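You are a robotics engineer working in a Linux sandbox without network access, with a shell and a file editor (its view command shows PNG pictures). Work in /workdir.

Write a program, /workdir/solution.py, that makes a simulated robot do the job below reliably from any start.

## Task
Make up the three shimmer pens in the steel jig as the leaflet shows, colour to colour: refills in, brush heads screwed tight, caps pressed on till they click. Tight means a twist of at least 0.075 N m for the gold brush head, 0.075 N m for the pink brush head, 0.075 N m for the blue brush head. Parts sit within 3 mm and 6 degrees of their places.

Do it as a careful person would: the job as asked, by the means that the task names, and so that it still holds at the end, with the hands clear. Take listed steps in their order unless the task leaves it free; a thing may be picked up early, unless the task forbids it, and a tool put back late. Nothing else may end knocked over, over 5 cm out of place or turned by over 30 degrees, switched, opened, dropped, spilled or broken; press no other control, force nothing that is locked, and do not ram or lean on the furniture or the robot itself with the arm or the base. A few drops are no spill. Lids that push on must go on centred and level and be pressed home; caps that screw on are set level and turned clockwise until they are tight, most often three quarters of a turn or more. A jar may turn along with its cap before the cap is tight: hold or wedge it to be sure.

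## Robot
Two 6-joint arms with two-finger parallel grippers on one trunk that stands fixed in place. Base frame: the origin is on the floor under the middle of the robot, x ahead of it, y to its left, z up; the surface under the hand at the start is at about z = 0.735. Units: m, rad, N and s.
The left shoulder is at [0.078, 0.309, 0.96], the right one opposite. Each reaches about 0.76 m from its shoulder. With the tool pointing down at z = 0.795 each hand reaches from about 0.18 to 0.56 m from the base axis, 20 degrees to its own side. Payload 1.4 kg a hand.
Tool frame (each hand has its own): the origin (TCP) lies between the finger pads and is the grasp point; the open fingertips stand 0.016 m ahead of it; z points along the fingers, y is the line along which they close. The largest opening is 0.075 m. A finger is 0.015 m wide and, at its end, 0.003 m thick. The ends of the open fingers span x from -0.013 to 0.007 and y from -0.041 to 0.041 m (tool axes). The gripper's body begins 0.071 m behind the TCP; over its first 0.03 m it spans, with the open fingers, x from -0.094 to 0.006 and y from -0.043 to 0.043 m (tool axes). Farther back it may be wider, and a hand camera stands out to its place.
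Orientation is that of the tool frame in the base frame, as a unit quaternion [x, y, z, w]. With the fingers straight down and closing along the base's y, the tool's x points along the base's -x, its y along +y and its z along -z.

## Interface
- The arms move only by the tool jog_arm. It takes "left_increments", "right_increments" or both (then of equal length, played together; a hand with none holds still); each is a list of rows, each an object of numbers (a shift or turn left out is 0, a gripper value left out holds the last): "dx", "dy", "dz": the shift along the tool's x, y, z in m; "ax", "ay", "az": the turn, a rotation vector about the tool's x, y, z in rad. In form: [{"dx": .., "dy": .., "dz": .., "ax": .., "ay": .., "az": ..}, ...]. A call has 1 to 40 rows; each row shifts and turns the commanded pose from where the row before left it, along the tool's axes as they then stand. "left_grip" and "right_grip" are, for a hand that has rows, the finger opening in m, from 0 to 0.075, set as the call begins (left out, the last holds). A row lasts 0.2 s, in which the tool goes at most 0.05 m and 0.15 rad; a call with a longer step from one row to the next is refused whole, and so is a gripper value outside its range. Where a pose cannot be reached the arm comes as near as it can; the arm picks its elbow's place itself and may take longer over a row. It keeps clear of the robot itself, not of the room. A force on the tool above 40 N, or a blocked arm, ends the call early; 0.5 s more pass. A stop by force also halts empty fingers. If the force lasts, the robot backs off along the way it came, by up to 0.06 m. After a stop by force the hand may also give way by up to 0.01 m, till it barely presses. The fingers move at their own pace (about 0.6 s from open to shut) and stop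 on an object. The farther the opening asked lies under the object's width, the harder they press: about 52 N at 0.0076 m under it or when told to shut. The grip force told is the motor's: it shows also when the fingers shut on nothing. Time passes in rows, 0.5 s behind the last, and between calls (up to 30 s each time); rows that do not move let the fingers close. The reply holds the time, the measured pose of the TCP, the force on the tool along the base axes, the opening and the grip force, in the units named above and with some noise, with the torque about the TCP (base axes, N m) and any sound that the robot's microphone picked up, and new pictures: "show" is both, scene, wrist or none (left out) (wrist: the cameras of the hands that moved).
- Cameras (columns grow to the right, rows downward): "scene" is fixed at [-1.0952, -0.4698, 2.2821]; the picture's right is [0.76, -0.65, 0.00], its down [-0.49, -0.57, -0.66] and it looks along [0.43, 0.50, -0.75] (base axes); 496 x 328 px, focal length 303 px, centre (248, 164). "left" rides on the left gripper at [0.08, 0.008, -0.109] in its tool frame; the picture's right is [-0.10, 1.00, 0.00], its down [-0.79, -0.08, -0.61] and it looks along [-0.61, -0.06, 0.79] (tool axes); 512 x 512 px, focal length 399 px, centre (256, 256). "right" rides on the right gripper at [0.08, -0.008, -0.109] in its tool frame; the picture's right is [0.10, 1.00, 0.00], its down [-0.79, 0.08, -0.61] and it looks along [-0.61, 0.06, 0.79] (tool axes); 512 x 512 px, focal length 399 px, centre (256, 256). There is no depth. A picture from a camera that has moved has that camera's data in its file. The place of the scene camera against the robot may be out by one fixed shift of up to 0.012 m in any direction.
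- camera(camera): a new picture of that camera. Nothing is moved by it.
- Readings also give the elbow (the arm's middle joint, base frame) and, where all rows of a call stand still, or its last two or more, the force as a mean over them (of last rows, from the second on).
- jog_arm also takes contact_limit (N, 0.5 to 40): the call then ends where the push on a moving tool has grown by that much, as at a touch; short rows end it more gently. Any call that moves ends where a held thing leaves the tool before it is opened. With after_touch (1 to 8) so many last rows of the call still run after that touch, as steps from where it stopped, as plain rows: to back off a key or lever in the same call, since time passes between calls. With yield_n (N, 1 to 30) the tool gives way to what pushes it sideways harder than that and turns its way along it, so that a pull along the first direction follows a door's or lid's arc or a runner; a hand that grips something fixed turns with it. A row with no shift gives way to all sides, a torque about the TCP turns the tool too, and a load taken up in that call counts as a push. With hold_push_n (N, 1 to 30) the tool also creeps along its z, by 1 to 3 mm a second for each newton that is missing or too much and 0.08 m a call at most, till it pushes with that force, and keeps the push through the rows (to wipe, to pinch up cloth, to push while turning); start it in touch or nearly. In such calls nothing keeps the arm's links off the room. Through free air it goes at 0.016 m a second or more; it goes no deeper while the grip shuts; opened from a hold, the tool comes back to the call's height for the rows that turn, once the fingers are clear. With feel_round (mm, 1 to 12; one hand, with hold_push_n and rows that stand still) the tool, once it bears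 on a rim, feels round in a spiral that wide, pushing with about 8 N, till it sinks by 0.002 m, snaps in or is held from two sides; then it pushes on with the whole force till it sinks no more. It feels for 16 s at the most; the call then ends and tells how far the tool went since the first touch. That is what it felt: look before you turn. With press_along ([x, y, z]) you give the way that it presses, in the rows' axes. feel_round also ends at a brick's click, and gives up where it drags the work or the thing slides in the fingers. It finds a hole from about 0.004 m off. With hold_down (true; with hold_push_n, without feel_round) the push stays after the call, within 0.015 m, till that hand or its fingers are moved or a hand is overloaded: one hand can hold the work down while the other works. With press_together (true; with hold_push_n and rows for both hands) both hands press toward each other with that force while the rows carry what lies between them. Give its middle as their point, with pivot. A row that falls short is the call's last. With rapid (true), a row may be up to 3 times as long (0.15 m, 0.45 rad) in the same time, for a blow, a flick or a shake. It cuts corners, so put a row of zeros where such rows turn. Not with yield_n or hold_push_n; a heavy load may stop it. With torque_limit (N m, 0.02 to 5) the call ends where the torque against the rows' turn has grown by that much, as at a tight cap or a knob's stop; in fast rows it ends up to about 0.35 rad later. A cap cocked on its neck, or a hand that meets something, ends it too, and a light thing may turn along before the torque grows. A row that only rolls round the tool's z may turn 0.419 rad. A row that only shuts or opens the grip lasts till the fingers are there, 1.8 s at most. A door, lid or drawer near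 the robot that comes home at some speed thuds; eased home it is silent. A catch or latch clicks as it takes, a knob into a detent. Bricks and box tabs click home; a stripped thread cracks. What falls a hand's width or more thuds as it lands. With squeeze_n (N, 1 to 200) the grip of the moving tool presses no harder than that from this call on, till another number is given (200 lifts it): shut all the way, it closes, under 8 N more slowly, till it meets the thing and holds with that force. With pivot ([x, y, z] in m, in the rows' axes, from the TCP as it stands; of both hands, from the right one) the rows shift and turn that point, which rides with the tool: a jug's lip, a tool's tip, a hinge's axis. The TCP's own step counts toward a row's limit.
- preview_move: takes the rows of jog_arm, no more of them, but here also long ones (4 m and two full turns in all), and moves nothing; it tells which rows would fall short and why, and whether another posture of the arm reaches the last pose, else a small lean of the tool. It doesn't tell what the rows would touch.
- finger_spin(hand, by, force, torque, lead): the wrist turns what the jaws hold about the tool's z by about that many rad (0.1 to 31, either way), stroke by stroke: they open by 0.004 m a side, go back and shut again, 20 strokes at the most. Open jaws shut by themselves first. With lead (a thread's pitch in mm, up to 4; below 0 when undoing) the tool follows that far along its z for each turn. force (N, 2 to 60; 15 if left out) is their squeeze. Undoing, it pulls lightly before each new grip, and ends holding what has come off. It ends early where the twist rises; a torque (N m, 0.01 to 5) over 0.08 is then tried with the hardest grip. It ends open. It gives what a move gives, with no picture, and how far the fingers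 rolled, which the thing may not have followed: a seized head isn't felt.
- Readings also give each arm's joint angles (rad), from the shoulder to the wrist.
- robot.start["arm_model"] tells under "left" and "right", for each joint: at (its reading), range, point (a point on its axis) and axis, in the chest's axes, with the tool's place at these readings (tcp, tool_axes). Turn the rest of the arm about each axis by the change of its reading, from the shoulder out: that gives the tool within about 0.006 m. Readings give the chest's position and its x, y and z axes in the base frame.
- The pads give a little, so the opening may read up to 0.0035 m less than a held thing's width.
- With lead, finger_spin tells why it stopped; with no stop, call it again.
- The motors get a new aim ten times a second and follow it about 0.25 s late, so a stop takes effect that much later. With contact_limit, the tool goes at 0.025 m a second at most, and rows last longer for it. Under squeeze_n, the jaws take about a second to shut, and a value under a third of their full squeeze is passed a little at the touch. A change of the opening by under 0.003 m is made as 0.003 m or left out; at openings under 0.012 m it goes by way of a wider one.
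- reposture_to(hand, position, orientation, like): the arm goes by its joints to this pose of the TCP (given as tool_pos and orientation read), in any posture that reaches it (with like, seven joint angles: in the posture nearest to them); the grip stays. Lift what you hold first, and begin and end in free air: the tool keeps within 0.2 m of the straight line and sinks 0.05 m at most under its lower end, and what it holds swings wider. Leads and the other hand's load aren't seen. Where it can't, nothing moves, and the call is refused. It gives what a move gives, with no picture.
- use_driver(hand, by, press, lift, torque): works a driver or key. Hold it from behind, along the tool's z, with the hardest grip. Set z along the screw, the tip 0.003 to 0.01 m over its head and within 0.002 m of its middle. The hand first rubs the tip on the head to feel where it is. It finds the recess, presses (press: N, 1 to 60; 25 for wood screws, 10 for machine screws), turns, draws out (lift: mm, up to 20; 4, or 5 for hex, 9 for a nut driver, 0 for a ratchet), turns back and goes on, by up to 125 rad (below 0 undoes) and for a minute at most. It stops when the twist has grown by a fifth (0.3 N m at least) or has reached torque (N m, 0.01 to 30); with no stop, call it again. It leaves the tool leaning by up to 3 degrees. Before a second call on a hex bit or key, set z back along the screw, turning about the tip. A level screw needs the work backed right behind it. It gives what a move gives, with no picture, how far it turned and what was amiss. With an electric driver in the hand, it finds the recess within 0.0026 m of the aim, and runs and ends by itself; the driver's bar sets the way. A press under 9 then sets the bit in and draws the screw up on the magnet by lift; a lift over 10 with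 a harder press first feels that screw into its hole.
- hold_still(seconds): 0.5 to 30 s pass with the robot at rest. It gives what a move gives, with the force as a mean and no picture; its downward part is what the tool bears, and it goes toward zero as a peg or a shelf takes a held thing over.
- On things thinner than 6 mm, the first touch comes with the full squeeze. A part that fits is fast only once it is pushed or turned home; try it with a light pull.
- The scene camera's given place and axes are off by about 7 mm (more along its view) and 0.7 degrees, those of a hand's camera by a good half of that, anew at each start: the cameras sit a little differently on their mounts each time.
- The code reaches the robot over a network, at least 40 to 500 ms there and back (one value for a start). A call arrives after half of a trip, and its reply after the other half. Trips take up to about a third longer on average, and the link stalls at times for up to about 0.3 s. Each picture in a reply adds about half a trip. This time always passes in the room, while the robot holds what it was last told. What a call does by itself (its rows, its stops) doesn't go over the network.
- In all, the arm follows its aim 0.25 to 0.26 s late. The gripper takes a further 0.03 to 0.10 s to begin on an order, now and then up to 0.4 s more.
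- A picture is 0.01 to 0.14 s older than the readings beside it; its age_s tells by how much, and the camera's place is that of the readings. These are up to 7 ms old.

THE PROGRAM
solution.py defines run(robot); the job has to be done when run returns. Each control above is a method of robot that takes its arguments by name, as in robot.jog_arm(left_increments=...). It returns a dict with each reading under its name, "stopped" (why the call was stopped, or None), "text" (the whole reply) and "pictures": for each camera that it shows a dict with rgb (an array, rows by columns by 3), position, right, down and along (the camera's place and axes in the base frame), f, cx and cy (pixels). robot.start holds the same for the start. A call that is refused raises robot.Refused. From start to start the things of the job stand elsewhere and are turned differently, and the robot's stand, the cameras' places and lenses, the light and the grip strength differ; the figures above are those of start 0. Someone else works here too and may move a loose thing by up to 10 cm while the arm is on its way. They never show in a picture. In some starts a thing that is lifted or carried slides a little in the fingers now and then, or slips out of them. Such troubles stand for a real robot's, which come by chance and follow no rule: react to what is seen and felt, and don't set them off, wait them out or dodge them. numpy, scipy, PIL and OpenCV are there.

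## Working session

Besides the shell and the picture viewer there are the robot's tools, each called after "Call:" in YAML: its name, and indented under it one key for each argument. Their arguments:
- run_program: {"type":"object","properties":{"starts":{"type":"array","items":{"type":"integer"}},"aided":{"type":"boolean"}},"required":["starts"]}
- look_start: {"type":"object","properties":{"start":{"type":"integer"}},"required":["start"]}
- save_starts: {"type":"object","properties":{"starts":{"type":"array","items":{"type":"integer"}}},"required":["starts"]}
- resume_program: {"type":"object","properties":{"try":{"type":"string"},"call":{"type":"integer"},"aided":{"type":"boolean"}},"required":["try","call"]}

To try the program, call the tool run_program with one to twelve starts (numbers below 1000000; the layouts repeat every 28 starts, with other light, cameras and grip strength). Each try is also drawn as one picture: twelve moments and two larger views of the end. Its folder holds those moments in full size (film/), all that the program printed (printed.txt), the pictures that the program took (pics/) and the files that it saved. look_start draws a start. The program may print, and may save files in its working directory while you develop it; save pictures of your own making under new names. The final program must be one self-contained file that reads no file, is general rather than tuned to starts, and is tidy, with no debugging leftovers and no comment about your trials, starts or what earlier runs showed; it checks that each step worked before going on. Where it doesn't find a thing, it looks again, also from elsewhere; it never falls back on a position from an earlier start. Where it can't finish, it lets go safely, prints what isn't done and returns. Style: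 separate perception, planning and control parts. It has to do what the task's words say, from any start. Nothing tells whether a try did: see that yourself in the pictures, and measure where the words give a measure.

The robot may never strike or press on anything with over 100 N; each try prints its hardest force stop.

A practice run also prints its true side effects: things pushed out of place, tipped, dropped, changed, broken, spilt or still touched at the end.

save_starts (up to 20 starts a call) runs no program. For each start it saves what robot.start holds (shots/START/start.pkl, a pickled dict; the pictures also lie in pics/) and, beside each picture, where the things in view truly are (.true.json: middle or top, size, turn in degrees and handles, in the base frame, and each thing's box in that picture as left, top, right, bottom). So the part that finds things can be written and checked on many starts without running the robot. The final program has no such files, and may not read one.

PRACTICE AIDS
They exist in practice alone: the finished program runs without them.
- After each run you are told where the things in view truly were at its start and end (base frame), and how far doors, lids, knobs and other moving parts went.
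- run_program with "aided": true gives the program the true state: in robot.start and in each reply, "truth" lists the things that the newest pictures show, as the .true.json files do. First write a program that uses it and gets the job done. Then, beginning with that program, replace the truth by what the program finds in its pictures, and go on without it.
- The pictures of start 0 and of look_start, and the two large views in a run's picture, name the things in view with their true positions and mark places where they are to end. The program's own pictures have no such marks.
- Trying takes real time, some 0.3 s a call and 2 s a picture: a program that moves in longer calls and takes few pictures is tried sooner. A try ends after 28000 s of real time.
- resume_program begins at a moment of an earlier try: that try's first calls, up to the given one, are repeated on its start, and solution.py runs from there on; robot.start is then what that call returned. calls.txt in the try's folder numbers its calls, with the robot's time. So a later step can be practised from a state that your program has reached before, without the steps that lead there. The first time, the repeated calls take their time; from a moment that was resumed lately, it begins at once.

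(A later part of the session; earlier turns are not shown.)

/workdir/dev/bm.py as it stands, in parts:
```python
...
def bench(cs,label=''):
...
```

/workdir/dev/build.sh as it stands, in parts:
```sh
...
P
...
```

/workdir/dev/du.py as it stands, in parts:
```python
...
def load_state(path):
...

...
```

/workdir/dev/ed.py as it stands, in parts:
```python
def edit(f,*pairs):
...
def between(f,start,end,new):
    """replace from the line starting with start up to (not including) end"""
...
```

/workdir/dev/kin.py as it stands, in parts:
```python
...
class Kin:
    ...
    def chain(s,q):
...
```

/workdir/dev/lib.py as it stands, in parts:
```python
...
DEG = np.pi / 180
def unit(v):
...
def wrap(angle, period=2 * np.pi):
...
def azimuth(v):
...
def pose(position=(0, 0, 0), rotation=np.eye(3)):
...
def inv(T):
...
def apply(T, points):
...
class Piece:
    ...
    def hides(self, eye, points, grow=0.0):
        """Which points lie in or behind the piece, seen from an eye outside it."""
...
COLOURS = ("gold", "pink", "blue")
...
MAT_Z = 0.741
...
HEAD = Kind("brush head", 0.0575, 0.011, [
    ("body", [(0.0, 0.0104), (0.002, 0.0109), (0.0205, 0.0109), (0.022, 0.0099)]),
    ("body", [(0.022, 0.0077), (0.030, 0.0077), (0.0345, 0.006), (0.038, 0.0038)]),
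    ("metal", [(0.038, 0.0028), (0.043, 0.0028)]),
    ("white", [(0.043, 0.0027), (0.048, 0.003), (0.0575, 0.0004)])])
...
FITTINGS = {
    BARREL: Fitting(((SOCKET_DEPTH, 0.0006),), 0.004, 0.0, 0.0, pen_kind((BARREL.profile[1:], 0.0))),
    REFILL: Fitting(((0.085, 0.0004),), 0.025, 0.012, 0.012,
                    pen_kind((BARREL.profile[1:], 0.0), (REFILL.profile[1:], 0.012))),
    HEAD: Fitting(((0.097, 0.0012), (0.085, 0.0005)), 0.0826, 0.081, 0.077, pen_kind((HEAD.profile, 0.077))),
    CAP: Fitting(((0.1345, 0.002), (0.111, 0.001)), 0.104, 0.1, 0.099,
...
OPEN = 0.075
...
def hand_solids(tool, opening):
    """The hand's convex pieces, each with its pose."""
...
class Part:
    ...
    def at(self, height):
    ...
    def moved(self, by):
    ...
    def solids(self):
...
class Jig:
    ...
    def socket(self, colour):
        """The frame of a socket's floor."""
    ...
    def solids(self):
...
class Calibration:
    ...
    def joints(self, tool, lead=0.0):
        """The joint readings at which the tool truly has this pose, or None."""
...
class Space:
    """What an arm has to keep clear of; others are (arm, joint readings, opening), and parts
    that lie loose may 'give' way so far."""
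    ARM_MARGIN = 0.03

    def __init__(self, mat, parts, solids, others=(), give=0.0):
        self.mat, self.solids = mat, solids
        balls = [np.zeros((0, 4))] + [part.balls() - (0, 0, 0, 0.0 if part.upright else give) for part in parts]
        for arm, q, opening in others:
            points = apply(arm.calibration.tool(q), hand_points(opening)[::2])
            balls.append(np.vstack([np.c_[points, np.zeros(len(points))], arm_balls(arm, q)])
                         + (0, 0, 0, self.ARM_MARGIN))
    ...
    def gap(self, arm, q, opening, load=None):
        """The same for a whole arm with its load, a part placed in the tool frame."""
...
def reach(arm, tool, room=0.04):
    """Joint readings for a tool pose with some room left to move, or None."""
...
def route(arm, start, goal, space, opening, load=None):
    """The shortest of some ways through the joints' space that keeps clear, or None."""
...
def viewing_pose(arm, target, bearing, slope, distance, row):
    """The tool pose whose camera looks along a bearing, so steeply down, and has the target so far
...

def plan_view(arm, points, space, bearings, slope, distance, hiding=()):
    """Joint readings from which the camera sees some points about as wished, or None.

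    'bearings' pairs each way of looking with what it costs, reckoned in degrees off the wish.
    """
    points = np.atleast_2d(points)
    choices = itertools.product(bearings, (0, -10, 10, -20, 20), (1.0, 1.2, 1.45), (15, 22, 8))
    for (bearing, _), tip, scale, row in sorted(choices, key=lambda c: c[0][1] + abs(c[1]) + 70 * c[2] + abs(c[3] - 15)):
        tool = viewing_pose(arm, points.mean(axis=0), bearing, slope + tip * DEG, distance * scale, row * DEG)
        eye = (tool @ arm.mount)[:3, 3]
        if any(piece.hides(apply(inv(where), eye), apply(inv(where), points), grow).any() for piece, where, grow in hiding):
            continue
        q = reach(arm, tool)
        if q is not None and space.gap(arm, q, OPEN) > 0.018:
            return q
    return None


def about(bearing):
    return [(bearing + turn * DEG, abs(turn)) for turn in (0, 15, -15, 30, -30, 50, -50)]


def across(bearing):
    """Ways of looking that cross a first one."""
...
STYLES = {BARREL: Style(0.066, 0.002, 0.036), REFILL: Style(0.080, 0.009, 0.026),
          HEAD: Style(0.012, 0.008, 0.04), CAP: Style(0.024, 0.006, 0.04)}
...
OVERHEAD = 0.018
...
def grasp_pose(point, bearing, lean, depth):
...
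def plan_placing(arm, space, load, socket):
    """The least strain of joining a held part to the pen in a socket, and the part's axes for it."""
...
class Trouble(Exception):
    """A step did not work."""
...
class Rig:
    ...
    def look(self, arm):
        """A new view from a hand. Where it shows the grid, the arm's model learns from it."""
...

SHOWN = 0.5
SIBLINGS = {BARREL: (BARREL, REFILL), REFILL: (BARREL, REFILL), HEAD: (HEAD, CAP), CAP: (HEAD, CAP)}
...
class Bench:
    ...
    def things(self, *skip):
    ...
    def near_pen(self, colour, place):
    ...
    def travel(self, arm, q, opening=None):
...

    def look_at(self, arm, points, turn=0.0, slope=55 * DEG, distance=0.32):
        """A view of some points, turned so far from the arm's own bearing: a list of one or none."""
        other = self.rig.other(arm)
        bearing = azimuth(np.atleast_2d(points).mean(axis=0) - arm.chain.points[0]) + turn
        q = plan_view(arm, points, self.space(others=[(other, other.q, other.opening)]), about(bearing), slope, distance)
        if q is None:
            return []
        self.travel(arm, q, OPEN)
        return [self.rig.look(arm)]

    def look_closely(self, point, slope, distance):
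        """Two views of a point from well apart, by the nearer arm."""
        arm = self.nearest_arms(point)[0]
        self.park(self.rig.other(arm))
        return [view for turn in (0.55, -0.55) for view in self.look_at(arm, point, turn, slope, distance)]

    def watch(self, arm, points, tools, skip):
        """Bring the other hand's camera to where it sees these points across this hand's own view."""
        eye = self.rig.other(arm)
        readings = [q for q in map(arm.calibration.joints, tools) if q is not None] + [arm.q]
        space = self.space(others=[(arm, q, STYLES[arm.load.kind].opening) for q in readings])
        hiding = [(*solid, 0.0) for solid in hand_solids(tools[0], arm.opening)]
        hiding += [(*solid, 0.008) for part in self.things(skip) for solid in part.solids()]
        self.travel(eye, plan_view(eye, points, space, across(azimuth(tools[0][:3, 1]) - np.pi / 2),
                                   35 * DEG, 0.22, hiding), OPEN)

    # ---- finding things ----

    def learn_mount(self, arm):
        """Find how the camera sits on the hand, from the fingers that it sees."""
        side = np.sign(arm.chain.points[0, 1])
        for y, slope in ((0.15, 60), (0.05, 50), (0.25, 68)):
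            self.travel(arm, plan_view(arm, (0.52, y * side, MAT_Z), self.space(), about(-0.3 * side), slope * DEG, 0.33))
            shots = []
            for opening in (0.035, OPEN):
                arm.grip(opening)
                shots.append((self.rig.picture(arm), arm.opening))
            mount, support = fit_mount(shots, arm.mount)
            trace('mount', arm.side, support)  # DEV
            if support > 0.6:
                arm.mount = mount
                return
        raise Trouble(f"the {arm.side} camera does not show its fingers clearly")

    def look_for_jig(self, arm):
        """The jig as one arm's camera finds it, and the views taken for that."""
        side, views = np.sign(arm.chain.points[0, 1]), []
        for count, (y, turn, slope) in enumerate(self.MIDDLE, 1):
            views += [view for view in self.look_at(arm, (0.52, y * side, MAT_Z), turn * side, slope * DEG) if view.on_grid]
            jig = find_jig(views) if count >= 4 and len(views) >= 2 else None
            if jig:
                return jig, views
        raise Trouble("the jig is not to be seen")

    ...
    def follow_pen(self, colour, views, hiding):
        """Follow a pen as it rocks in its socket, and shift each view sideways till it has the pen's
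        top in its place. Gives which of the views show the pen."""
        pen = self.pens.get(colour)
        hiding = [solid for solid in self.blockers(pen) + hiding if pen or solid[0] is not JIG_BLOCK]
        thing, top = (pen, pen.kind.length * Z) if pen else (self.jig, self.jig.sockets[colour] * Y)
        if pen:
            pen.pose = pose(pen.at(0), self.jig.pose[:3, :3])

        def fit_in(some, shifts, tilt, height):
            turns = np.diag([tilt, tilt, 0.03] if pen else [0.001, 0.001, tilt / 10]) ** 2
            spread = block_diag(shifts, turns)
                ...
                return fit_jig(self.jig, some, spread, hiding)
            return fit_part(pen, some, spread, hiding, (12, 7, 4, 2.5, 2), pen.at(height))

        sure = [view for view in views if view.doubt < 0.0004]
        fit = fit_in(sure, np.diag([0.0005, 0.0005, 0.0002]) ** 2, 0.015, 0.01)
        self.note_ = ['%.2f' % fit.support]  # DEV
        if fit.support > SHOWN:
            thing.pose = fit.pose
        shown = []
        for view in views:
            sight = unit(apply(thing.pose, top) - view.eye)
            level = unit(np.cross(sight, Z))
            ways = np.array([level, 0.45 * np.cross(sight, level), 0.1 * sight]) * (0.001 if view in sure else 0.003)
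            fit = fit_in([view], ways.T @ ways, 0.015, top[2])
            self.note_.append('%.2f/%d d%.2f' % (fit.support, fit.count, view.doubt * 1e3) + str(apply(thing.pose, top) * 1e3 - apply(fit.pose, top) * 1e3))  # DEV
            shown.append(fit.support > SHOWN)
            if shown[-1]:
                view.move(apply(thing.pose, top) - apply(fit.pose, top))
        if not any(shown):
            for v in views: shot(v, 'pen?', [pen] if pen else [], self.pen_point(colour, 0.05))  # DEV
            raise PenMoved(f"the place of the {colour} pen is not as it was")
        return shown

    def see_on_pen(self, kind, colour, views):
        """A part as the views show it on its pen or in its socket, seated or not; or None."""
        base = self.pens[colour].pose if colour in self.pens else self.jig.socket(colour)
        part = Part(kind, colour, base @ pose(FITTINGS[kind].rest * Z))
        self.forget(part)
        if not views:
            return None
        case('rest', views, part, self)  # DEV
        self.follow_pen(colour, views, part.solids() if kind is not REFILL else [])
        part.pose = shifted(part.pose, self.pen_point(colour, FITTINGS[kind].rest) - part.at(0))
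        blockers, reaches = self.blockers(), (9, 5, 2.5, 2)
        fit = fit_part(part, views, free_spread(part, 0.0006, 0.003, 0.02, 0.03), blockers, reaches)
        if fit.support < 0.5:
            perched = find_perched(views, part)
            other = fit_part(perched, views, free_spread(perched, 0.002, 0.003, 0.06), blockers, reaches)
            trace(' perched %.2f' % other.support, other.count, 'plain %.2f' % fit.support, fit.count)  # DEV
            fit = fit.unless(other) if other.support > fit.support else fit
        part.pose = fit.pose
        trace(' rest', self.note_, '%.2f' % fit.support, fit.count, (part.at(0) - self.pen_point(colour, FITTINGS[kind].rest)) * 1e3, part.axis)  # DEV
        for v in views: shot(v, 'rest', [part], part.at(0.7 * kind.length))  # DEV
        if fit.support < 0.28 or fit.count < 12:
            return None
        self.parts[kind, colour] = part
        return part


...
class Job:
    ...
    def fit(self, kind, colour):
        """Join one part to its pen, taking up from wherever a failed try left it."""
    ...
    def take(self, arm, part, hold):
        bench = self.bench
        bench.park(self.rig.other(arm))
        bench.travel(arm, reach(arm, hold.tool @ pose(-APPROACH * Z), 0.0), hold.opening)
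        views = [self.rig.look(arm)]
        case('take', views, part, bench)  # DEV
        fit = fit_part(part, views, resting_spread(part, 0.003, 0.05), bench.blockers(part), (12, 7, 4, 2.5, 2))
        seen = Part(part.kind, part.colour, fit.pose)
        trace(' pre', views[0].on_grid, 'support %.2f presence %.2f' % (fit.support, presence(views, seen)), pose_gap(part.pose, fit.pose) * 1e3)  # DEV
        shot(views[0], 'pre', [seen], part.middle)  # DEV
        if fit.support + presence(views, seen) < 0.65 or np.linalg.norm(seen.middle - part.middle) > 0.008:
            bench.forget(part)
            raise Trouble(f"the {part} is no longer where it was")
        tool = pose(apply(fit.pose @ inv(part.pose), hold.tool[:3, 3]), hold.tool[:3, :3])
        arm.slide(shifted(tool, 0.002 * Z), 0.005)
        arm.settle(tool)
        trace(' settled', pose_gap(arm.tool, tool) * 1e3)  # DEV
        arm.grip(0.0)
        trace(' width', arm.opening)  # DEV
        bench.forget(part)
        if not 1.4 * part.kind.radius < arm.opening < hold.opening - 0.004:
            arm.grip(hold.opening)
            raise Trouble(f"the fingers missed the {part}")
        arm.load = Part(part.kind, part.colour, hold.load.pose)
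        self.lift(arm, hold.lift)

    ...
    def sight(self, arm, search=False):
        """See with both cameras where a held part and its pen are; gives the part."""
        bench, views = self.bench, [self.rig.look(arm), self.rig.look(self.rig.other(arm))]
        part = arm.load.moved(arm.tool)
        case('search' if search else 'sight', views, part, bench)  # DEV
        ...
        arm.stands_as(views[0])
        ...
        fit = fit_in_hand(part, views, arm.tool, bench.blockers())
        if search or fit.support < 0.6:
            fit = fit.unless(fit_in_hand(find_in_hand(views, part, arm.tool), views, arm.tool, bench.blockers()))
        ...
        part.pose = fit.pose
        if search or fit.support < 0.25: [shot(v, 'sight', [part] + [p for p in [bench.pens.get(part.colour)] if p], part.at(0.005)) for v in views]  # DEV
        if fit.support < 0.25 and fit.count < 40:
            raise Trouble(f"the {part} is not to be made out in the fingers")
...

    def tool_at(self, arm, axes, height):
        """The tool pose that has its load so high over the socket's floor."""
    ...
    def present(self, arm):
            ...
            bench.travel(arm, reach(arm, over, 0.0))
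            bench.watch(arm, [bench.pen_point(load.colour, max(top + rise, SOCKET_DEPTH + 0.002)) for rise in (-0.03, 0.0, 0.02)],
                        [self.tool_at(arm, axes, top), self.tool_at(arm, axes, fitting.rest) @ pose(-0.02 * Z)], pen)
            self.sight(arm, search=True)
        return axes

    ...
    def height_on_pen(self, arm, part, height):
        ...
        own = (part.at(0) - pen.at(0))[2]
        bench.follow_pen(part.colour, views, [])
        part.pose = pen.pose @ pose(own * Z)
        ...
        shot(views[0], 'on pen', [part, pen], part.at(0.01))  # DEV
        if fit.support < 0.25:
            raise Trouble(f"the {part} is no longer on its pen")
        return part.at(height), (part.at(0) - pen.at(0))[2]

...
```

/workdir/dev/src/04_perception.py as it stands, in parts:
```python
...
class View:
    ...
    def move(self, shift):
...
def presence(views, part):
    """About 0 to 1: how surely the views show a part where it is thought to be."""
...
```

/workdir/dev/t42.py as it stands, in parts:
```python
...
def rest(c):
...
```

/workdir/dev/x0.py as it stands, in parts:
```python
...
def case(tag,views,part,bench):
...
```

```bash
cd /workdir/dev; grep -h "direct.*refill" ../runs/031_start*/trace.txt | awk '{print $(NF-2)}' | sort -n | uniq -c | tr '\n' ' '; echo; grep -h "direct.*barrel" ../runs/031_start*/trace.txt | awk '{print $(NF-2)}' | sort -n | uniq -c | tr '\n' ' '; echo; python3 - <<'E'
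from ed import *
between('05','def plan_view(','def about(','''def hidden_share(eye, balls, hiding):
    """How much of the two sides of an upright row of balls lies behind some solids."""
    side = unit(np.cross(Z, balls[:, :3] - eye)) * balls[:, 3:]
    points = np.vstack([balls[:, :3] + side, balls[:, :3] - side])
    hidden = np.zeros(len(points), bool)
    for piece, where in hiding:
        hidden |= piece.hides(apply(inv(where), eye), apply(inv(where), points), 0.001)
    return hidden.mean()


def plan_view(arm, balls, space, bearings, slope, distance, hiding=()):
    """Joint readings, with a clear way to them, from which the camera best sees a row of balls; or None.

    'bearings' pairs each way of looking with what it costs, reckoned in degrees off the wish.
    """
    choices = [(cost + abs(tip) + 70 * scale + abs(row - 15), bearing, slope + tip * DEG, distance * scale, row * DEG)
               for (bearing, cost), tip, scale, row
               in itertools.product(bearings, (0, -10, 10, -18, 20), (1.0, 1.12, 1.25, 1.4, 1.6), (15, 22, 8))]
    best = np.inf, None
    for cost, *choice in sorted(choices):
        if cost >= best[0]:
            break
        tool = viewing_pose(arm, balls[:, :3].mean(axis=0), *choice)
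        q = reach(arm, tool)
        if q is not None and space.gap(arm, q, OPEN) > 0.016:
            cost += 200 * hidden_share((tool @ arm.mount)[:3, 3], balls, hiding)
            if cost < best[0] - 3 and route(arm, arm.q, q, space, OPEN):
                best = cost, q
    return best[1]


''')
edit('05',('ARM_MARGIN = 0.03','ARM_MARGIN = 0.022'))
between('08','    def look_at(','    def look_closely(','''    def look_at(self, arm, point, turn=0.0, slope=55 * DEG, distance=0.32, hiding=()):
        """A view of a point, turned so far from the arm's own bearing: a list of one or none."""
        other = self.rig.other(arm)
        bearing = azimuth(point - arm.chain.points[0]) + turn
        balls = np.array([np.r_[point + rise * Z, 0.012] for rise in (-0.006, 0.006)])
        q = plan_view(arm, balls, self.space(others=[(other, other.q, other.opening)]), about(bearing), slope, distance, hiding)
        if q is None:
            return []
        self.travel(arm, q, OPEN)
        return [self.rig.look(arm)]

''')
edit('08',('''        return [view for turn in (0.55, -0.55) for view in self.look_at(arm, point, turn, slope, distance)]''',
'''        hiding = self.jig.solids() + [solid for colour, pen in self.pens.items() if not self.near_pen(colour, point)
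                                      for solid in pen.solids()]
        return [view for turn in (0.55, -0.55) for view in self.look_at(arm, point, turn, slope, distance, hiding)]'''),
('plan_view(arm, (0.52, y * side, MAT_Z), self.space()','plan_view(arm, np.array([(0.52, y * side, MAT_Z, 0.0)]), self.space()'),
('self.look_at(arm, (0.52, y * side, MAT_Z), turn','self.look_at(arm, np.array([0.52, y * side, MAT_Z]), turn'))
between('08','    def watch(','    # ---- finding things','''    def watch(self, arm, tools):
        """Bring the other hand's camera to where it sees, across this hand's own view, how its load
        meets the pen; the first of the tool poses that it will pass has the load at the mouth."""
        eye, load, pen = self.rig.other(arm), arm.load.moved(tools[0]), self.pens.get(arm.load.colour)
        readings = [q for q in map(arm.calibration.joints, tools) if q is not None] + [arm.q]
        space = self.space(others=[(arm, q, STYLES[load.kind].opening) for q in readings])
        balls = np.vstack([part.balls() for part in (load, pen) if part])
        balls = balls[np.abs(balls[:, 2] - load.at(0)[2]) < 0.04]
        hiding = hand_solids(tools[0], arm.opening) + [solid for part in self.things(pen) for solid in part.solids()]
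        self.travel(eye, plan_view(eye, balls, space, across(azimuth(tools[0][:3, 1]) - np.pi / 2), 30 * DEG, 0.22, hiding), OPEN)

''')
between('09','            bench.watch(arm, [bench','            self.sight(arm, search=True)','''            bench.watch(arm, [self.tool_at(arm, axes, fitting.mouths[-1][0]),
                              self.tool_at(arm, axes, fitting.release - 0.008) @ pose(-0.02 * Z)])
''')
edit('08',('''            shown.append(fit.support > SHOWN)
            if shown[-1]:
                view.move(apply(thing.pose, top) - apply(fit.pose, top))
        if not any(shown):''','''            if fit.asked >= 20:
                supports.append(fit.support)
            if fit.asked >= 20 and fit.support > SHOWN:
                view.move(apply(thing.pose, top) - apply(fit.pose, top))
        if min(supports, default=0) < SHOWN:'''),('        shown = []\n','        supports = []\n'),('        return shown\n',''),('''
        top in its place. Gives which of the views show the pen."""''','''
        top in its place."""'''),('SHOWN = 0.5','SHOWN = 0.52'),
('if fit.support < 0.5:\n            perched','if fit.support < 0.75:\n            perched'),
('if fit.support < 0.28 or fit.count < 12:','if fit.support < 0.55 or fit.count < 12:'))
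edit('09',('fit.support + presence(views, seen) < 0.65','fit.support + presence(views, seen) < 0.9'),('if search or fit.support < 0.6:','if search or fit.support < 0.7:'),
('if fit.support < 0.25 and fit.count < 40:','if fit.support < 0.55:'),('if search or fit.support < 0.25: [shot','if search or fit.support < 0.7: [shot'),
('        if fit.support < 0.25:\n            raise Trouble(f"the {part} is no longer on','        if fit.support < 0.5:\n            raise Trouble(f"the {part} is no longer on'),
('bench.follow_pen(part.colour, views, [])','case("onpen", views, part, bench)  # DEV\n        bench.follow_pen(part.colour, views, part.solids())'))
E
./build.sh dev/x0.py
cat > t33.py <<'E'
from du import *
import time,lib
def test(state,kind,side,leans,colours=COLOURS):
  job=load_state(state); b=job.bench; arm=getattr(job.rig,side); eye=job.rig.other(arm)
  eye.q=np.r_[0.1*np.sign(eye.chain.points[0,1]),0.1,1.6,1.2,eye.chain.rest[4],0.0]
  for colour in colours:
    for lean in leans:
        pen=b.pens.get(colour); fitting=FITTINGS[kind]; top=fitting.mouths[0][0]; st=STYLES[kind]
        arm.load=Part(kind,colour,inv(grasp_pose(st.height*Z,0,lean*DEG,st.depth))); arm.opening=2*kind.radius
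        cost,axes=plan_placing(arm,b.space(pen),arm.load,b.jig.socket(colour))
        if cost==np.inf: print(colour,lean,'no placing'); continue
        tools=[job.tool_at(arm,axes,fitting.mouths[-1][0]),job.tool_at(arm,axes,fitting.release-0.008)@pose(-0.02*Z)]
        arm.q=arm.calibration.joints(job.tool_at(arm,axes,top+OVERHEAD)); got=[]
        b.travel=lambda a,q,o=None: got.append(q); t=time.time(); b.watch(arm,tools); q=got[0]
        own=azimuth(tools[0][:3,1])-np.pi/2
        if q is None: print(colour,lean,'NONE'); continue
        e=(eye.calibration.tool(q)@eye.mount)[:3,3]; load=arm.load.moved(tools[0]); d=load.at(0)-e
        hid=hand_solids(tools[0],arm.opening)+[s for p in b.things(pen) for s in p.solids()]
        B=load.balls(); B=B[B[:,2]-load.at(0)[2]<0.04]
        print('%s %s %d own %.0f view %.0f rel %.0f slope %.0f dist %.3f hidden %.2f  %.1fs'%(kind.name,colour,lean,own/DEG,azimuth(d)/DEG,wrap(azimuth(d)-own)/DEG,np.arcsin(-unit(d)[2])/DEG,np.linalg.norm(d),hidden_share(e,B,hid),time.time()-t))
if __name__=='__main__':
  for s in (11,10,7):
    print(s,load_state(f'/workdir/runs/031_start{s}/state_survey.pkl').bench.jig.pose[:3,3])
    test(f'/workdir/runs/031_start{s}/state_head_gold.pkl',HEAD,'right',(55,73),('pink','blue'))
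E
python3 t33.py
```

```text
      1 15       6 20       1 24       4 25       1 29       7 30       1 31       1 34       2 35       2 39       2 40       2 44       1 45       1 48       1 54 
      5 10       3 15       4 20       1 22       1 24       6 25       1 28       3 30       4 35       1 40       1 43       2 44       1 48 
11 [0.51 0.07 0.77]
brush head pink 55 own 30 view -62 rel -92 slope 20 dist 0.275 hidden 0.50  2.4s
brush head pink 73 own 20 view -72 rel -92 slope 30 dist 0.276 hidden 0.40  2.1s
brush head blue 55 own 30 view -62 rel -92 slope 20 dist 0.276 hidden 0.50  2.3s
brush head blue 73 own 30 view -62 rel -92 slope 30 dist 0.276 hidden 0.40  2.3s
10 [ 0.49 -0.13  0.77]
brush head pink 55 own 20 view -71 rel -91 slope 13 dist 0.247 hidden 0.55  2.2s
brush head pink 73 own 20 view -72 rel -92 slope 31 dist 0.276 hidden 0.40  2.1s
brush head blue 55 own 10 view -94 rel -104 slope 21 dist 0.275 hidden 0.50  1.6s
brush head blue 73 own 10 view -82 rel -92 slope 31 dist 0.276 hidden 0.40  1.6s
7 [ 0.49 -0.03  0.77]
brush head pink 55 own 30 view -62 rel -92 slope 21 dist 0.275 hidden 0.50  3.0s
brush head pink 73 own 30 view -62 rel -92 slope 31 dist 0.276 hidden 0.40  2.9s
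brush head blue 55 own 30 view -62 rel -92 slope 21 dist 0.276 hidden 0.50  2.5s
brush head blue 73 own 20 view -96 rel -116 slope 31 dist 0.247 hidden 0.40  2.3s
```

```bash
cd /workdir && wc -l dev/src/* && ls runs | tail -20
```

```text
   141 dev/src/01_geometry.py
   194 dev/src/02_things.py
   179 dev/src/03_kinematics.py
   603 dev/src/04_perception.py
   394 dev/src/05_planning.py
   212 dev/src/07_control.py
   288 dev/src/08_bench.py
   424 dev/src/09_job.py
  2435 total
024_start3
025_start3
026_start3
027_start3
028_start3
029_start3
030_start1
030_start3
031_start0
031_start1
031_start10
031_start11
031_start12
031_start2
031_start4
031_start5
031_start6
031_start7
031_start8
031_start9
```

```bash
cd /workdir && cat dev/src/09_job.py
```

```text
# ======================================================================================
# The job
# ======================================================================================

class Job:
    """The leaflet's steps, each checked and tried again if need be."""
    TRIES = 5
    SCREW_SQUEEZE, TIGHT_TWIST, MOST_STROKES = 16.0, 0.11, 30
    PRESS_FORCES = (5, 9, 12, 14, 16, 18, 20, 22)

    def __init__(self, rig):
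        self.rig, self.bench = rig, Bench(rig)
        self.troubles = {}

    def run(self):
        bench = self.bench
        bench.survey()
        mark(self, 'survey')  # DEV
        self.steps()

    def steps(self):
        bench, before = self.bench, None
        for kind in FITTINGS:
            supply = np.mean([part.middle for part in bench.things() if part.kind is kind] or [np.zeros(3)], axis=0)
            farthest_first = sorted(COLOURS, key=lambda colour: -np.linalg.norm(bench.jig.socket(colour)[:3, 3] - supply))
            for colour in 2 * farthest_first:
                if (kind, colour) not in bench.joined and (before is None or (before, colour) in bench.joined):
                    self.fit(kind, colour)
                    mark(self, f'{kind.name[-4:].strip()}_{colour}')  # DEV
            before = kind

    def fit(self, kind, colour):
        """Join one part to its pen, taking up from wherever a failed try left it."""
        for attempt in range(self.TRIES):
            try:
                arm = self.holder() or self.fetch(kind, colour, in_doubt=attempt > 0)
                if arm is not None:
                    self.seat(arm)
                if kind is HEAD:
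                    self.screw(colour)
                if kind is CAP:
                    self.press(colour)
                self.bench.join(kind, colour)
                return
            except Trouble as trouble:
                trace('TROUBLE', kind.name, colour, trouble)  # DEV
                self.troubles[kind, colour] = str(trouble)
                self.recover(trouble, (kind, colour))
        self.put_away()

    def holder(self):
        return next((arm for arm in self.rig.arms if arm.holding), None)

    # ---- taking and laying down ----

    def locate(self, kind, colour, in_doubt):
        """Where a part is now: on its pen, or wherever else it has got to."""
        bench = self.bench
        part = bench.parts.get((kind, colour))
        place = part.middle if part else bench.last_seen.get((kind, colour))
        if place is not None and bench.near_pen(colour, place):
            rest = bench.pen_point(colour, FITTINGS[kind].rest + 0.7 * kind.length)
            found = bench.see_on_pen(kind, colour, bench.look_closely(rest, 35 * DEG, 0.22))
            return found or bench.find(kind, colour, np.r_[place[:2], MAT_Z])
        return part if part and part.upright and not in_doubt else bench.find(kind, colour, place)

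    def planner(self, arm, part, spare=ROOMY, give=0.003):
        bench = self.bench
        pen_space = bench.space(part, bench.pens.get(part.colour))
        space = pen_space if part.upright and bench.near_pen(part.colour, part.middle) else bench.space(part, give=give)
        return Fetching(arm, part, bench.jig.socket(part.colour), space, pen_space, spare)

    def fetch(self, kind, colour, in_doubt):
        """Get a part into one of the hands, in a grip that can seat it.

        Gives that arm, or None if the part turns out to sit on its pen already.
        """
        for _ in range(4):
            part = self.locate(kind, colour, in_doubt)
            if self.bench.sits(part):
                return None
            arm, target, hold, laying = self.plan_fetch(part)
            trace('direct' if laying is None else 'relay', target, arm.side, target.middle * 1e3, target.axis, 'cost %.2f lean %.0f open %.3f' % (hold.cost, hold.lean / DEG, hold.opening), '' if laying is None else hold.load.moved(laying).middle * 1e3)  # DEV
            self.take(arm, target, hold)
            if laying is None:
                return arm
            self.lay(arm, laying, hold.opening)
            in_doubt = True
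        raise Trouble(f"the {colour} {kind.name} will not lie so that it can be taken")

    def plan_fetch(self, part):
        """The arm, the part to take first, the hold, and the tool pose to lay it down if it has to be.

        A part that is hemmed in is taken with fingers barely open, or has a neighbour moved away.
        """
        bench = self.bench
        beside = [other for other in bench.parts.values()
                  if other is not part and not other.upright and np.linalg.norm(other.middle - part.middle) < 0.08]
        beside.sort(key=lambda other: np.linalg.norm(other.middle - part.middle))
        for target, spare, give in ([(part, ROOMY, 0.003), (part, TIGHT, 0.003)] + [(other, TIGHT, 0.003) for other in beside]
                                    + [(target, TIGHT, 0.009) for target in [part] + beside]):
            planners = [self.planner(arm, target, spare, give) for arm in bench.nearest_arms(target.middle)]
            for planner in planners if target is part else []:
                hold = planner.direct(part)[1]
                if hold:
                    return planner.arm, part, hold, None
            for planner in planners:
                plan = planner.relay()
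                if plan:
                    return planner.arm, target, *plan
        raise Trouble(f"no hand can take the {part} where it is")

    def take(self, arm, part, hold):
        bench = self.bench
        bench.park(self.rig.other(arm))
        bench.travel(arm, reach(arm, hold.tool @ pose(-APPROACH * Z), 0.0), hold.opening)
        views = [self.rig.look(arm)]
        case('take', views, part, bench)  # DEV
        fit = fit_part(part, views, resting_spread(part, 0.003, 0.05), bench.blockers(part), (12, 7, 4, 2.5, 2))
        seen = Part(part.kind, part.colour, fit.pose)
        trace(' pre', views[0].on_grid, 'support %.2f presence %.2f' % (fit.support, presence(views, seen)), pose_gap(part.pose, fit.pose) * 1e3)  # DEV
        shot(views[0], 'pre', [seen], part.middle)  # DEV
        if fit.support + presence(views, seen) < 0.9 or np.linalg.norm(seen.middle - part.middle) > 0.008:
            bench.forget(part)
            raise Trouble(f"the {part} is no longer where it was")
        tool = pose(apply(fit.pose @ inv(part.pose), hold.tool[:3, 3]), hold.tool[:3, :3])
        arm.slide(shifted(tool, 0.002 * Z), 0.005)
        arm.settle(tool)
        trace(' settled', pose_gap(arm.tool, tool) * 1e3)  # DEV
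        arm.grip(0.0)
        trace(' width', arm.opening)  # DEV
        bench.forget(part)
        if not 1.4 * part.kind.radius < arm.opening < hold.opening - 0.004:
            arm.grip(hold.opening)
            raise Trouble(f"the fingers missed the {part}")
        arm.load = Part(part.kind, part.colour, hold.load.pose)
        self.lift(arm, hold.lift)

    def lift(self, arm, rise):
        """Raise a load so far, or clear of its pen if it is there."""
        load = arm.load.moved(arm.tool)
        if load.upright and self.bench.near_pen(load.colour, load.at(0)):
            rise = (self.bench.pen_point(load.colour, FITTINGS[load.kind].mouths[0][0] + OVERHEAD) - load.at(0))[2]
        if rise > 0.003:
            arm.slide(shifted(arm.tool, rise * Z), 0.004)

    def let_go(self, arm, opening):
        """Open the fingers and draw them back."""
        part, arm.load = arm.load.moved(arm.tool), None
        self.bench.parts[part.kind, part.colour] = part
        arm.grip(opening)
        arm.slide(arm.tool @ pose(-APPROACH * Z))

    def lay(self, arm, tool, opening):
        self.bench.travel(arm, reach(arm, shifted(tool, 0.025 * Z), 0.0))
        arm.slide(shifted(tool, 0.003 * Z), 0.004)
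        arm.settle(tool)
        self.let_go(arm, opening)

    def put_away(self):
        """Lay whatever a hand still holds on the mat."""
        arm = self.holder()
        if arm is not None:
            self.bench.park(self.rig.other(arm))
            opening = min(OPEN, arm.opening + 0.018)
            tool = self.planner(arm, arm.load.moved(arm.tool)).laying(arm.load, opening)
            if tool is None:
                raise Trouble(f"there is no room to lay the {arm.load} down")
            self.lay(arm, tool, opening)

    # ---- bringing a part to its pen ----

    def sight(self, arm, search=False):
        """See with both cameras where a held part and its pen are; gives the part."""
        bench, views = self.bench, [self.rig.look(arm), self.rig.look(self.rig.other(arm))]
        part = arm.load.moved(arm.tool)
        case('search' if search else 'sight', views, part, bench)  # DEV
        bench.follow_pen(part.colour, views, part.solids())
        arm.stands_as(views[0])
        part = arm.load.moved(arm.tool)
        fit = fit_in_hand(part, views, arm.tool, bench.blockers())
        if search or fit.support < 0.7:
            fit = fit.unless(fit_in_hand(find_in_hand(views, part, arm.tool), views, arm.tool, bench.blockers()))
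        trace('  sight pen', bench.note_, 'part %.2f' % fit.support, fit.count, pose_gap(part.pose, fit.pose) * 1e3)  # DEV
        part.pose = fit.pose
        if search or fit.support < 0.7: [shot(v, 'sight', [part] + [p for p in [bench.pens.get(part.colour)] if p], part.at(0.005)) for v in views]  # DEV
        if fit.support < 0.55:
            raise Trouble(f"the {part} is not to be made out in the fingers")
        if search and part.kind is CAP: trace('  band', band_evidence(views, part))  # DEV
        arm.load = part.moved(inv(arm.tool))
        if search and part.kind is CAP and band_evidence(views, part) < -0.15:
            arm.load.pose = arm.load.pose @ pose(CAP.length * Z, rot(np.pi * Y))
            raise Trouble(f"the {part} is the wrong way up")
        return part

    def tool_at(self, arm, axes, height):
        """The tool pose that has its load so high over the socket's floor."""
        return pose(self.bench.pen_point(arm.load.colour, height), axes) @ inv(arm.load.pose)

    def load_height(self, arm):
        return (arm.load.moved(arm.tool).at(0) - self.bench.pen_point(arm.load.colour, 0.0))[2]

    def present(self, arm):
        """Carry a held part over its pen, with the other camera watching; gives the axes to seat it in."""
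        bench, load = self.bench, arm.load
        fitting, pen = FITTINGS[load.kind], bench.pens.get(load.colour)
        top = fitting.mouths[0][0]
        for attempt in range(3):
            cost, axes = plan_placing(arm, bench.space(pen), arm.load, bench.jig.socket(load.colour))
            if cost == np.inf:
                self.put_away()
                raise Trouble(f"the {load} cannot be seated as it is held")
            over = self.tool_at(arm, axes, top + OVERHEAD)
            if attempt and np.linalg.norm(pose_gap(arm.tool, over)[3:]) < 0.2:
                break
            bench.park(self.rig.other(arm))
            bench.travel(arm, reach(arm, over, 0.0))
            bench.watch(arm, [self.tool_at(arm, axes, fitting.mouths[-1][0]),
                              self.tool_at(arm, axes, fitting.release - 0.008) @ pose(-0.02 * Z)])
            self.sight(arm, search=True)
        return axes

    def seat(self, arm):
        """Lead a held part into its socket or onto its pen, and let it go there."""
        bench, load, fitting = self.bench, arm.load, FITTINGS[arm.load.kind]
        axes = self.present(arm)
        for mouth, tolerance in fitting.mouths:
            self.enter(arm, axes, mouth, tolerance)
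        for _ in range(4):
            trace('  lowered, over release by %.1f' % ((self.load_height(arm) - fitting.release) * 1e3))  # DEV
            if self.load_height(arm) < fitting.release:
                break
            arm.slide(self.tool_at(arm, axes, fitting.release - 0.008), 0.002)
        else:
            raise Trouble(f"the {load} will not go down")
        self.let_go(arm, STYLES[load.kind].opening)
        part = bench.see_on_pen(load.kind, load.colour, [self.rig.look(arm), self.rig.look(self.rig.other(arm))])
        if part is None or not bench.sits(part):
            raise Trouble(f"the {load} does not sit in its place")

    def line_up(self, arm, axes, mouth, tolerance, aside):
        """Bring a held part just over a mouth, so that a dip will take it in."""
        def goal(height):
            point = self.bench.pen_point(arm.load.colour, mouth) + aside
            return pose(point - arm.dipping(arm.load.at(0), np.clip(height, 0.002, 0.0045)), axes)

        hover = goal(0.0035) @ inv(arm.load.pose)
        arm.slide(hover, 0.002)
        arm.settle(hover, arm.load.at(0), max(tolerance, 0.0008))
        for _ in range(12):
            part = self.sight(arm)
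            wanted = goal(self.load_height(arm) - mouth)
            gap = pose_gap(part.pose, wanted)
            gap[3:] *= ramp(np.abs(gap[3:]), 0.015, 0.05)
            trace('   gap', gap * 1e3, 'height %.1f' % ((self.load_height(arm) - mouth) * 1e3))  # DEV
            if np.linalg.norm(gap[:2]) < tolerance and abs(gap[2]) < 0.0015 and np.abs(gap[3:]).max() < 0.07:
                return
            if np.linalg.norm(gap[:3]) > 0.0025:
                arm.settle(wanted @ inv(arm.load.pose), arm.load.at(0), 0.0008)
            else:
                arm.nudge(gap, arm.load.at(0), 0.8 * tolerance)

    def enter(self, arm, axes, mouth, tolerance):
        """Dip a held part into or over a mouth, trying a little to each side if it bears on the rim."""
        ahead = unit(arm.tool[:3, 2] * (1, 1, 0))
        for forward, left in ((0, 0), (0, 0), (1, 0), (-1, 0), (0, 1), (0, -1)):
            self.line_up(arm, axes, mouth, tolerance, 0.0007 * (forward * ahead + left * np.cross(Z, ahead)))
            for more in (0.0, 0.001, 0.004):
                height = self.load_height(arm) - mouth
                if height > -0.003:
                    arm.dip(arm.load.at(0), height + 0.004 + more)
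            miss = self.sight(arm).at(0) - self.bench.pen_point(arm.load.colour, mouth)
            trace('   dipped', miss * 1e3)  # DEV
            if miss[2] < -0.0025 and np.linalg.norm(miss[:2]) < tolerance + 0.003:
                return
            trace('   MISSED')  # DEV
            arm.slide(shifted(arm.tool, (0.004 - min(miss[2], 0)) * Z), 0.002)
        raise Trouble(f"the {arm.load} does not find its way in")

    # ---- screwing and pressing ----

    def come_round(self, part, height, plan):
        """Bring open fingers round a part that sits on its pen; gives the arm, its way and the point between them."""
        bench = self.bench
        space = bench.space(part, bench.pens[part.colour])
        cost, way, arm = min(((*plan(arm, space, part.at(height)), arm) for arm in self.rig.arms), key=lambda option: option[0])
        if way is None:
            raise Trouble(f"no hand can work on the {part}")
        trace(' work', arm.side, 'lean %.0f sweep %.0f' % (way.lean / DEG, (way.first - way.last) / DEG))  # DEV
        bench.park(self.rig.other(arm))
        bench.travel(arm, reach(arm, way.tool(part.at(height)) @ pose(-APPROACH * Z), 0.0), way.OPENING)
        point = self.height_on_pen(arm, part, height)[0]
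        arm.slide(way.tool(point), 0.005)
        return arm, way, point

    def height_on_pen(self, arm, part, height):
        """Look at a part on its pen; gives a point so high on it, and its own height over the socket's floor."""
        bench, views = self.bench, [self.rig.look(arm)]
        pen = bench.pens[part.colour]
        own = (part.at(0) - pen.at(0))[2]
        case("onpen", views, part, bench)  # DEV
        bench.follow_pen(part.colour, views, part.solids())
        part.pose = pen.pose @ pose(own * Z)
        fit = fit_part(part, views, free_spread(part, 0.0005, 0.003, 0.01), bench.blockers(part), (12, 7, 4, 2.5, 2))
        part.pose = fit.pose
        trace(' on pen', views[0].on_grid, bench.note_, '%.2f' % fit.support, 'height %.1f' % ((part.at(0) - pen.at(0))[2] * 1e3))  # DEV
        shot(views[0], 'on pen', [part, pen], part.at(0.01))  # DEV
        if fit.support < 0.5:
            raise Trouble(f"the {part} is no longer on its pen")
        return part.at(height), (part.at(0) - pen.at(0))[2]

    def close_round(self, arm, way, point, part, squeeze):
        arm.settle(way.tool(point), way.DEPTH * Z)
        arm.grip(0.0, squeeze)
        if abs(arm.opening - 2 * part.kind.radius) > 0.004:
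            raise Trouble(f"the fingers did not close round the {part}")

    def stroke(self, arm, way, point, force):
        """Turn the hand clockwise about a pen; gives the mean torque against it."""
        torques, count = [], int((way.first - way.last) / (9 * DEG)) + 1
        for shares in np.linspace(0, 1, 3 * count + 1)[1:].reshape(3, count):
            arm.drive(self.arc(arm, way, point, shares), point=way.DEPTH * Z, force=force)
            torques.append(arm.torque[2])
        arm.relax()
        return np.mean(torques)

    @staticmethod
    def arc(arm, way, point, shares):
        path = [reach(arm, way.tool(point, share), 0.0) for share in shares]
        if any(q is None for q in path):
            raise Trouble(f"the {arm.side} arm cannot turn about the pen")
        return path

    def screw(self, colour):
        """Turn a head stroke by stroke till the fingers slip on it with well over the twist that is asked."""
        head, fitting = self.bench.parts[HEAD, colour], FITTINGS[HEAD]
        arm, way, point = self.come_round(head, 0.012, plan_strokes)
        idle, tight, turned = self.stroke(arm, way, point, 0.0), 0, 0.0
        for _ in range(self.MOST_STROKES):
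            arm.follow(self.arc(arm, way, point, np.linspace(1, 0, 16)[1:]))
            arm.take_aim()
            self.close_round(arm, way, point, head, self.SCREW_SQUEEZE + max(0.0, turned - 15))
            twist = self.stroke(arm, way, point, 2.0) - idle
            arm.grip(way.OPENING)
            tight, turned = (tight + 1) * (twist > self.TIGHT_TWIST), turned + way.first - way.last
            trace('  stroke idle %.2f twist %.2f turned %.0f' % (idle, twist, turned / DEG))  # DEV
            if tight == 2:
                break
        arm.slide(arm.tool @ pose(-APPROACH * Z))
        head.pose = shifted(head.pose, self.bench.pen_point(colour, fitting.home + 0.001) - head.at(0))
        if self.height_on_pen(arm, head, 0.0)[1] > fitting.home + 0.002 or tight < 2:
            raise Trouble(f"the {head} is not screwed down tight")

    def press(self, colour):
        """Push a cap down, harder and harder, till it is heard to click."""
        cap = self.bench.parts[CAP, colour]
        arm, way, point = self.come_round(cap, 0.028, plan_press)
        self.close_round(arm, way, point, cap, 30.0)
        self.rig.heard.clear()
        q, clicked = arm.q, False
        for force in self.PRESS_FORCES:
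            arm.send([arm.easy_aim(q) + arm.push_lead(q, way.DEPTH * Z, force)], rests=2)
            clicked = any("snap" in sound or "click" in sound for sound in self.rig.heard)
            if clicked:
                break
        trace('  pressed', force, self.rig.reply[arm.side + '_ft_force'], self.rig.heard)  # DEV
        arm.relax()
        arm.grip(way.OPENING)
        arm.slide(arm.tool @ pose(-APPROACH * Z))
        if self.height_on_pen(arm, cap, 0.0)[1] > FITTINGS[CAP].home + 0.0025 or not clicked:
            raise Trouble(f"the {cap} did not click")

    # ---- when something has gone wrong ----

    def draw_back(self, arm):
        """Get a hand away from what it was at: a load straight up, empty fingers open and backward."""
        if arm.holding:
            self.lift(arm, MAT_Z + 0.04 - arm.load.moved(arm.tool).balls()[:, 2].min())
            return
        if arm.load:
            self.bench.forget(arm.load.moved(arm.tool))
            arm.load = None
        if arm.opening < 0.03:
            arm.grip(0.035)
        if self.bench.space().hand_gap(arm.tool, arm.opening) < 0.012:
            arm.slide(arm.tool @ pose(-APPROACH * Z))

    def recover(self, trouble, wanted):
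        try:
            for arm in self.rig.arms:
                self.draw_back(arm)
            holder = self.holder()
            if isinstance(trouble, PenMoved):
                free = self.rig.other(holder) if holder else self.rig.left
                self.bench.park(self.rig.other(free))
                self.bench.find_jig_again(free)
            if holder and (holder.load.kind, holder.load.colour) != wanted:
                self.put_away()
        except Trouble as more:
            print(f"While backing off: {more}.")

    def finish(self):
        """Let go safely, take the hands clear, and say what is not done."""
        actions = [functools.partial(self.draw_back, arm) for arm in self.rig.arms] + [self.put_away]
        for action in actions + [functools.partial(self.bench.park, arm) for arm in 2 * self.rig.arms]:
            try:
                action()
            except Trouble as trouble:
                print(f"While clearing up: {trouble}.")
        undone = [(kind, colour) for colour in COLOURS for kind in FITTINGS if (kind, colour) not in self.bench.joined]
        for kind, colour in undone:
            print(f"Not done: the {colour} {kind.name} ({self.troubles.get((kind, colour), 'not reached')}).")
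        if not undone:
            print("All three pens are made up: refills in, heads tight, caps clicked.")


def run(robot):
    job = Job(Rig(robot))
    try:
        job.run()
    except Trouble as trouble:
        print(f"Cannot go on: {trouble}.")
    finally:
        job.finish()
```

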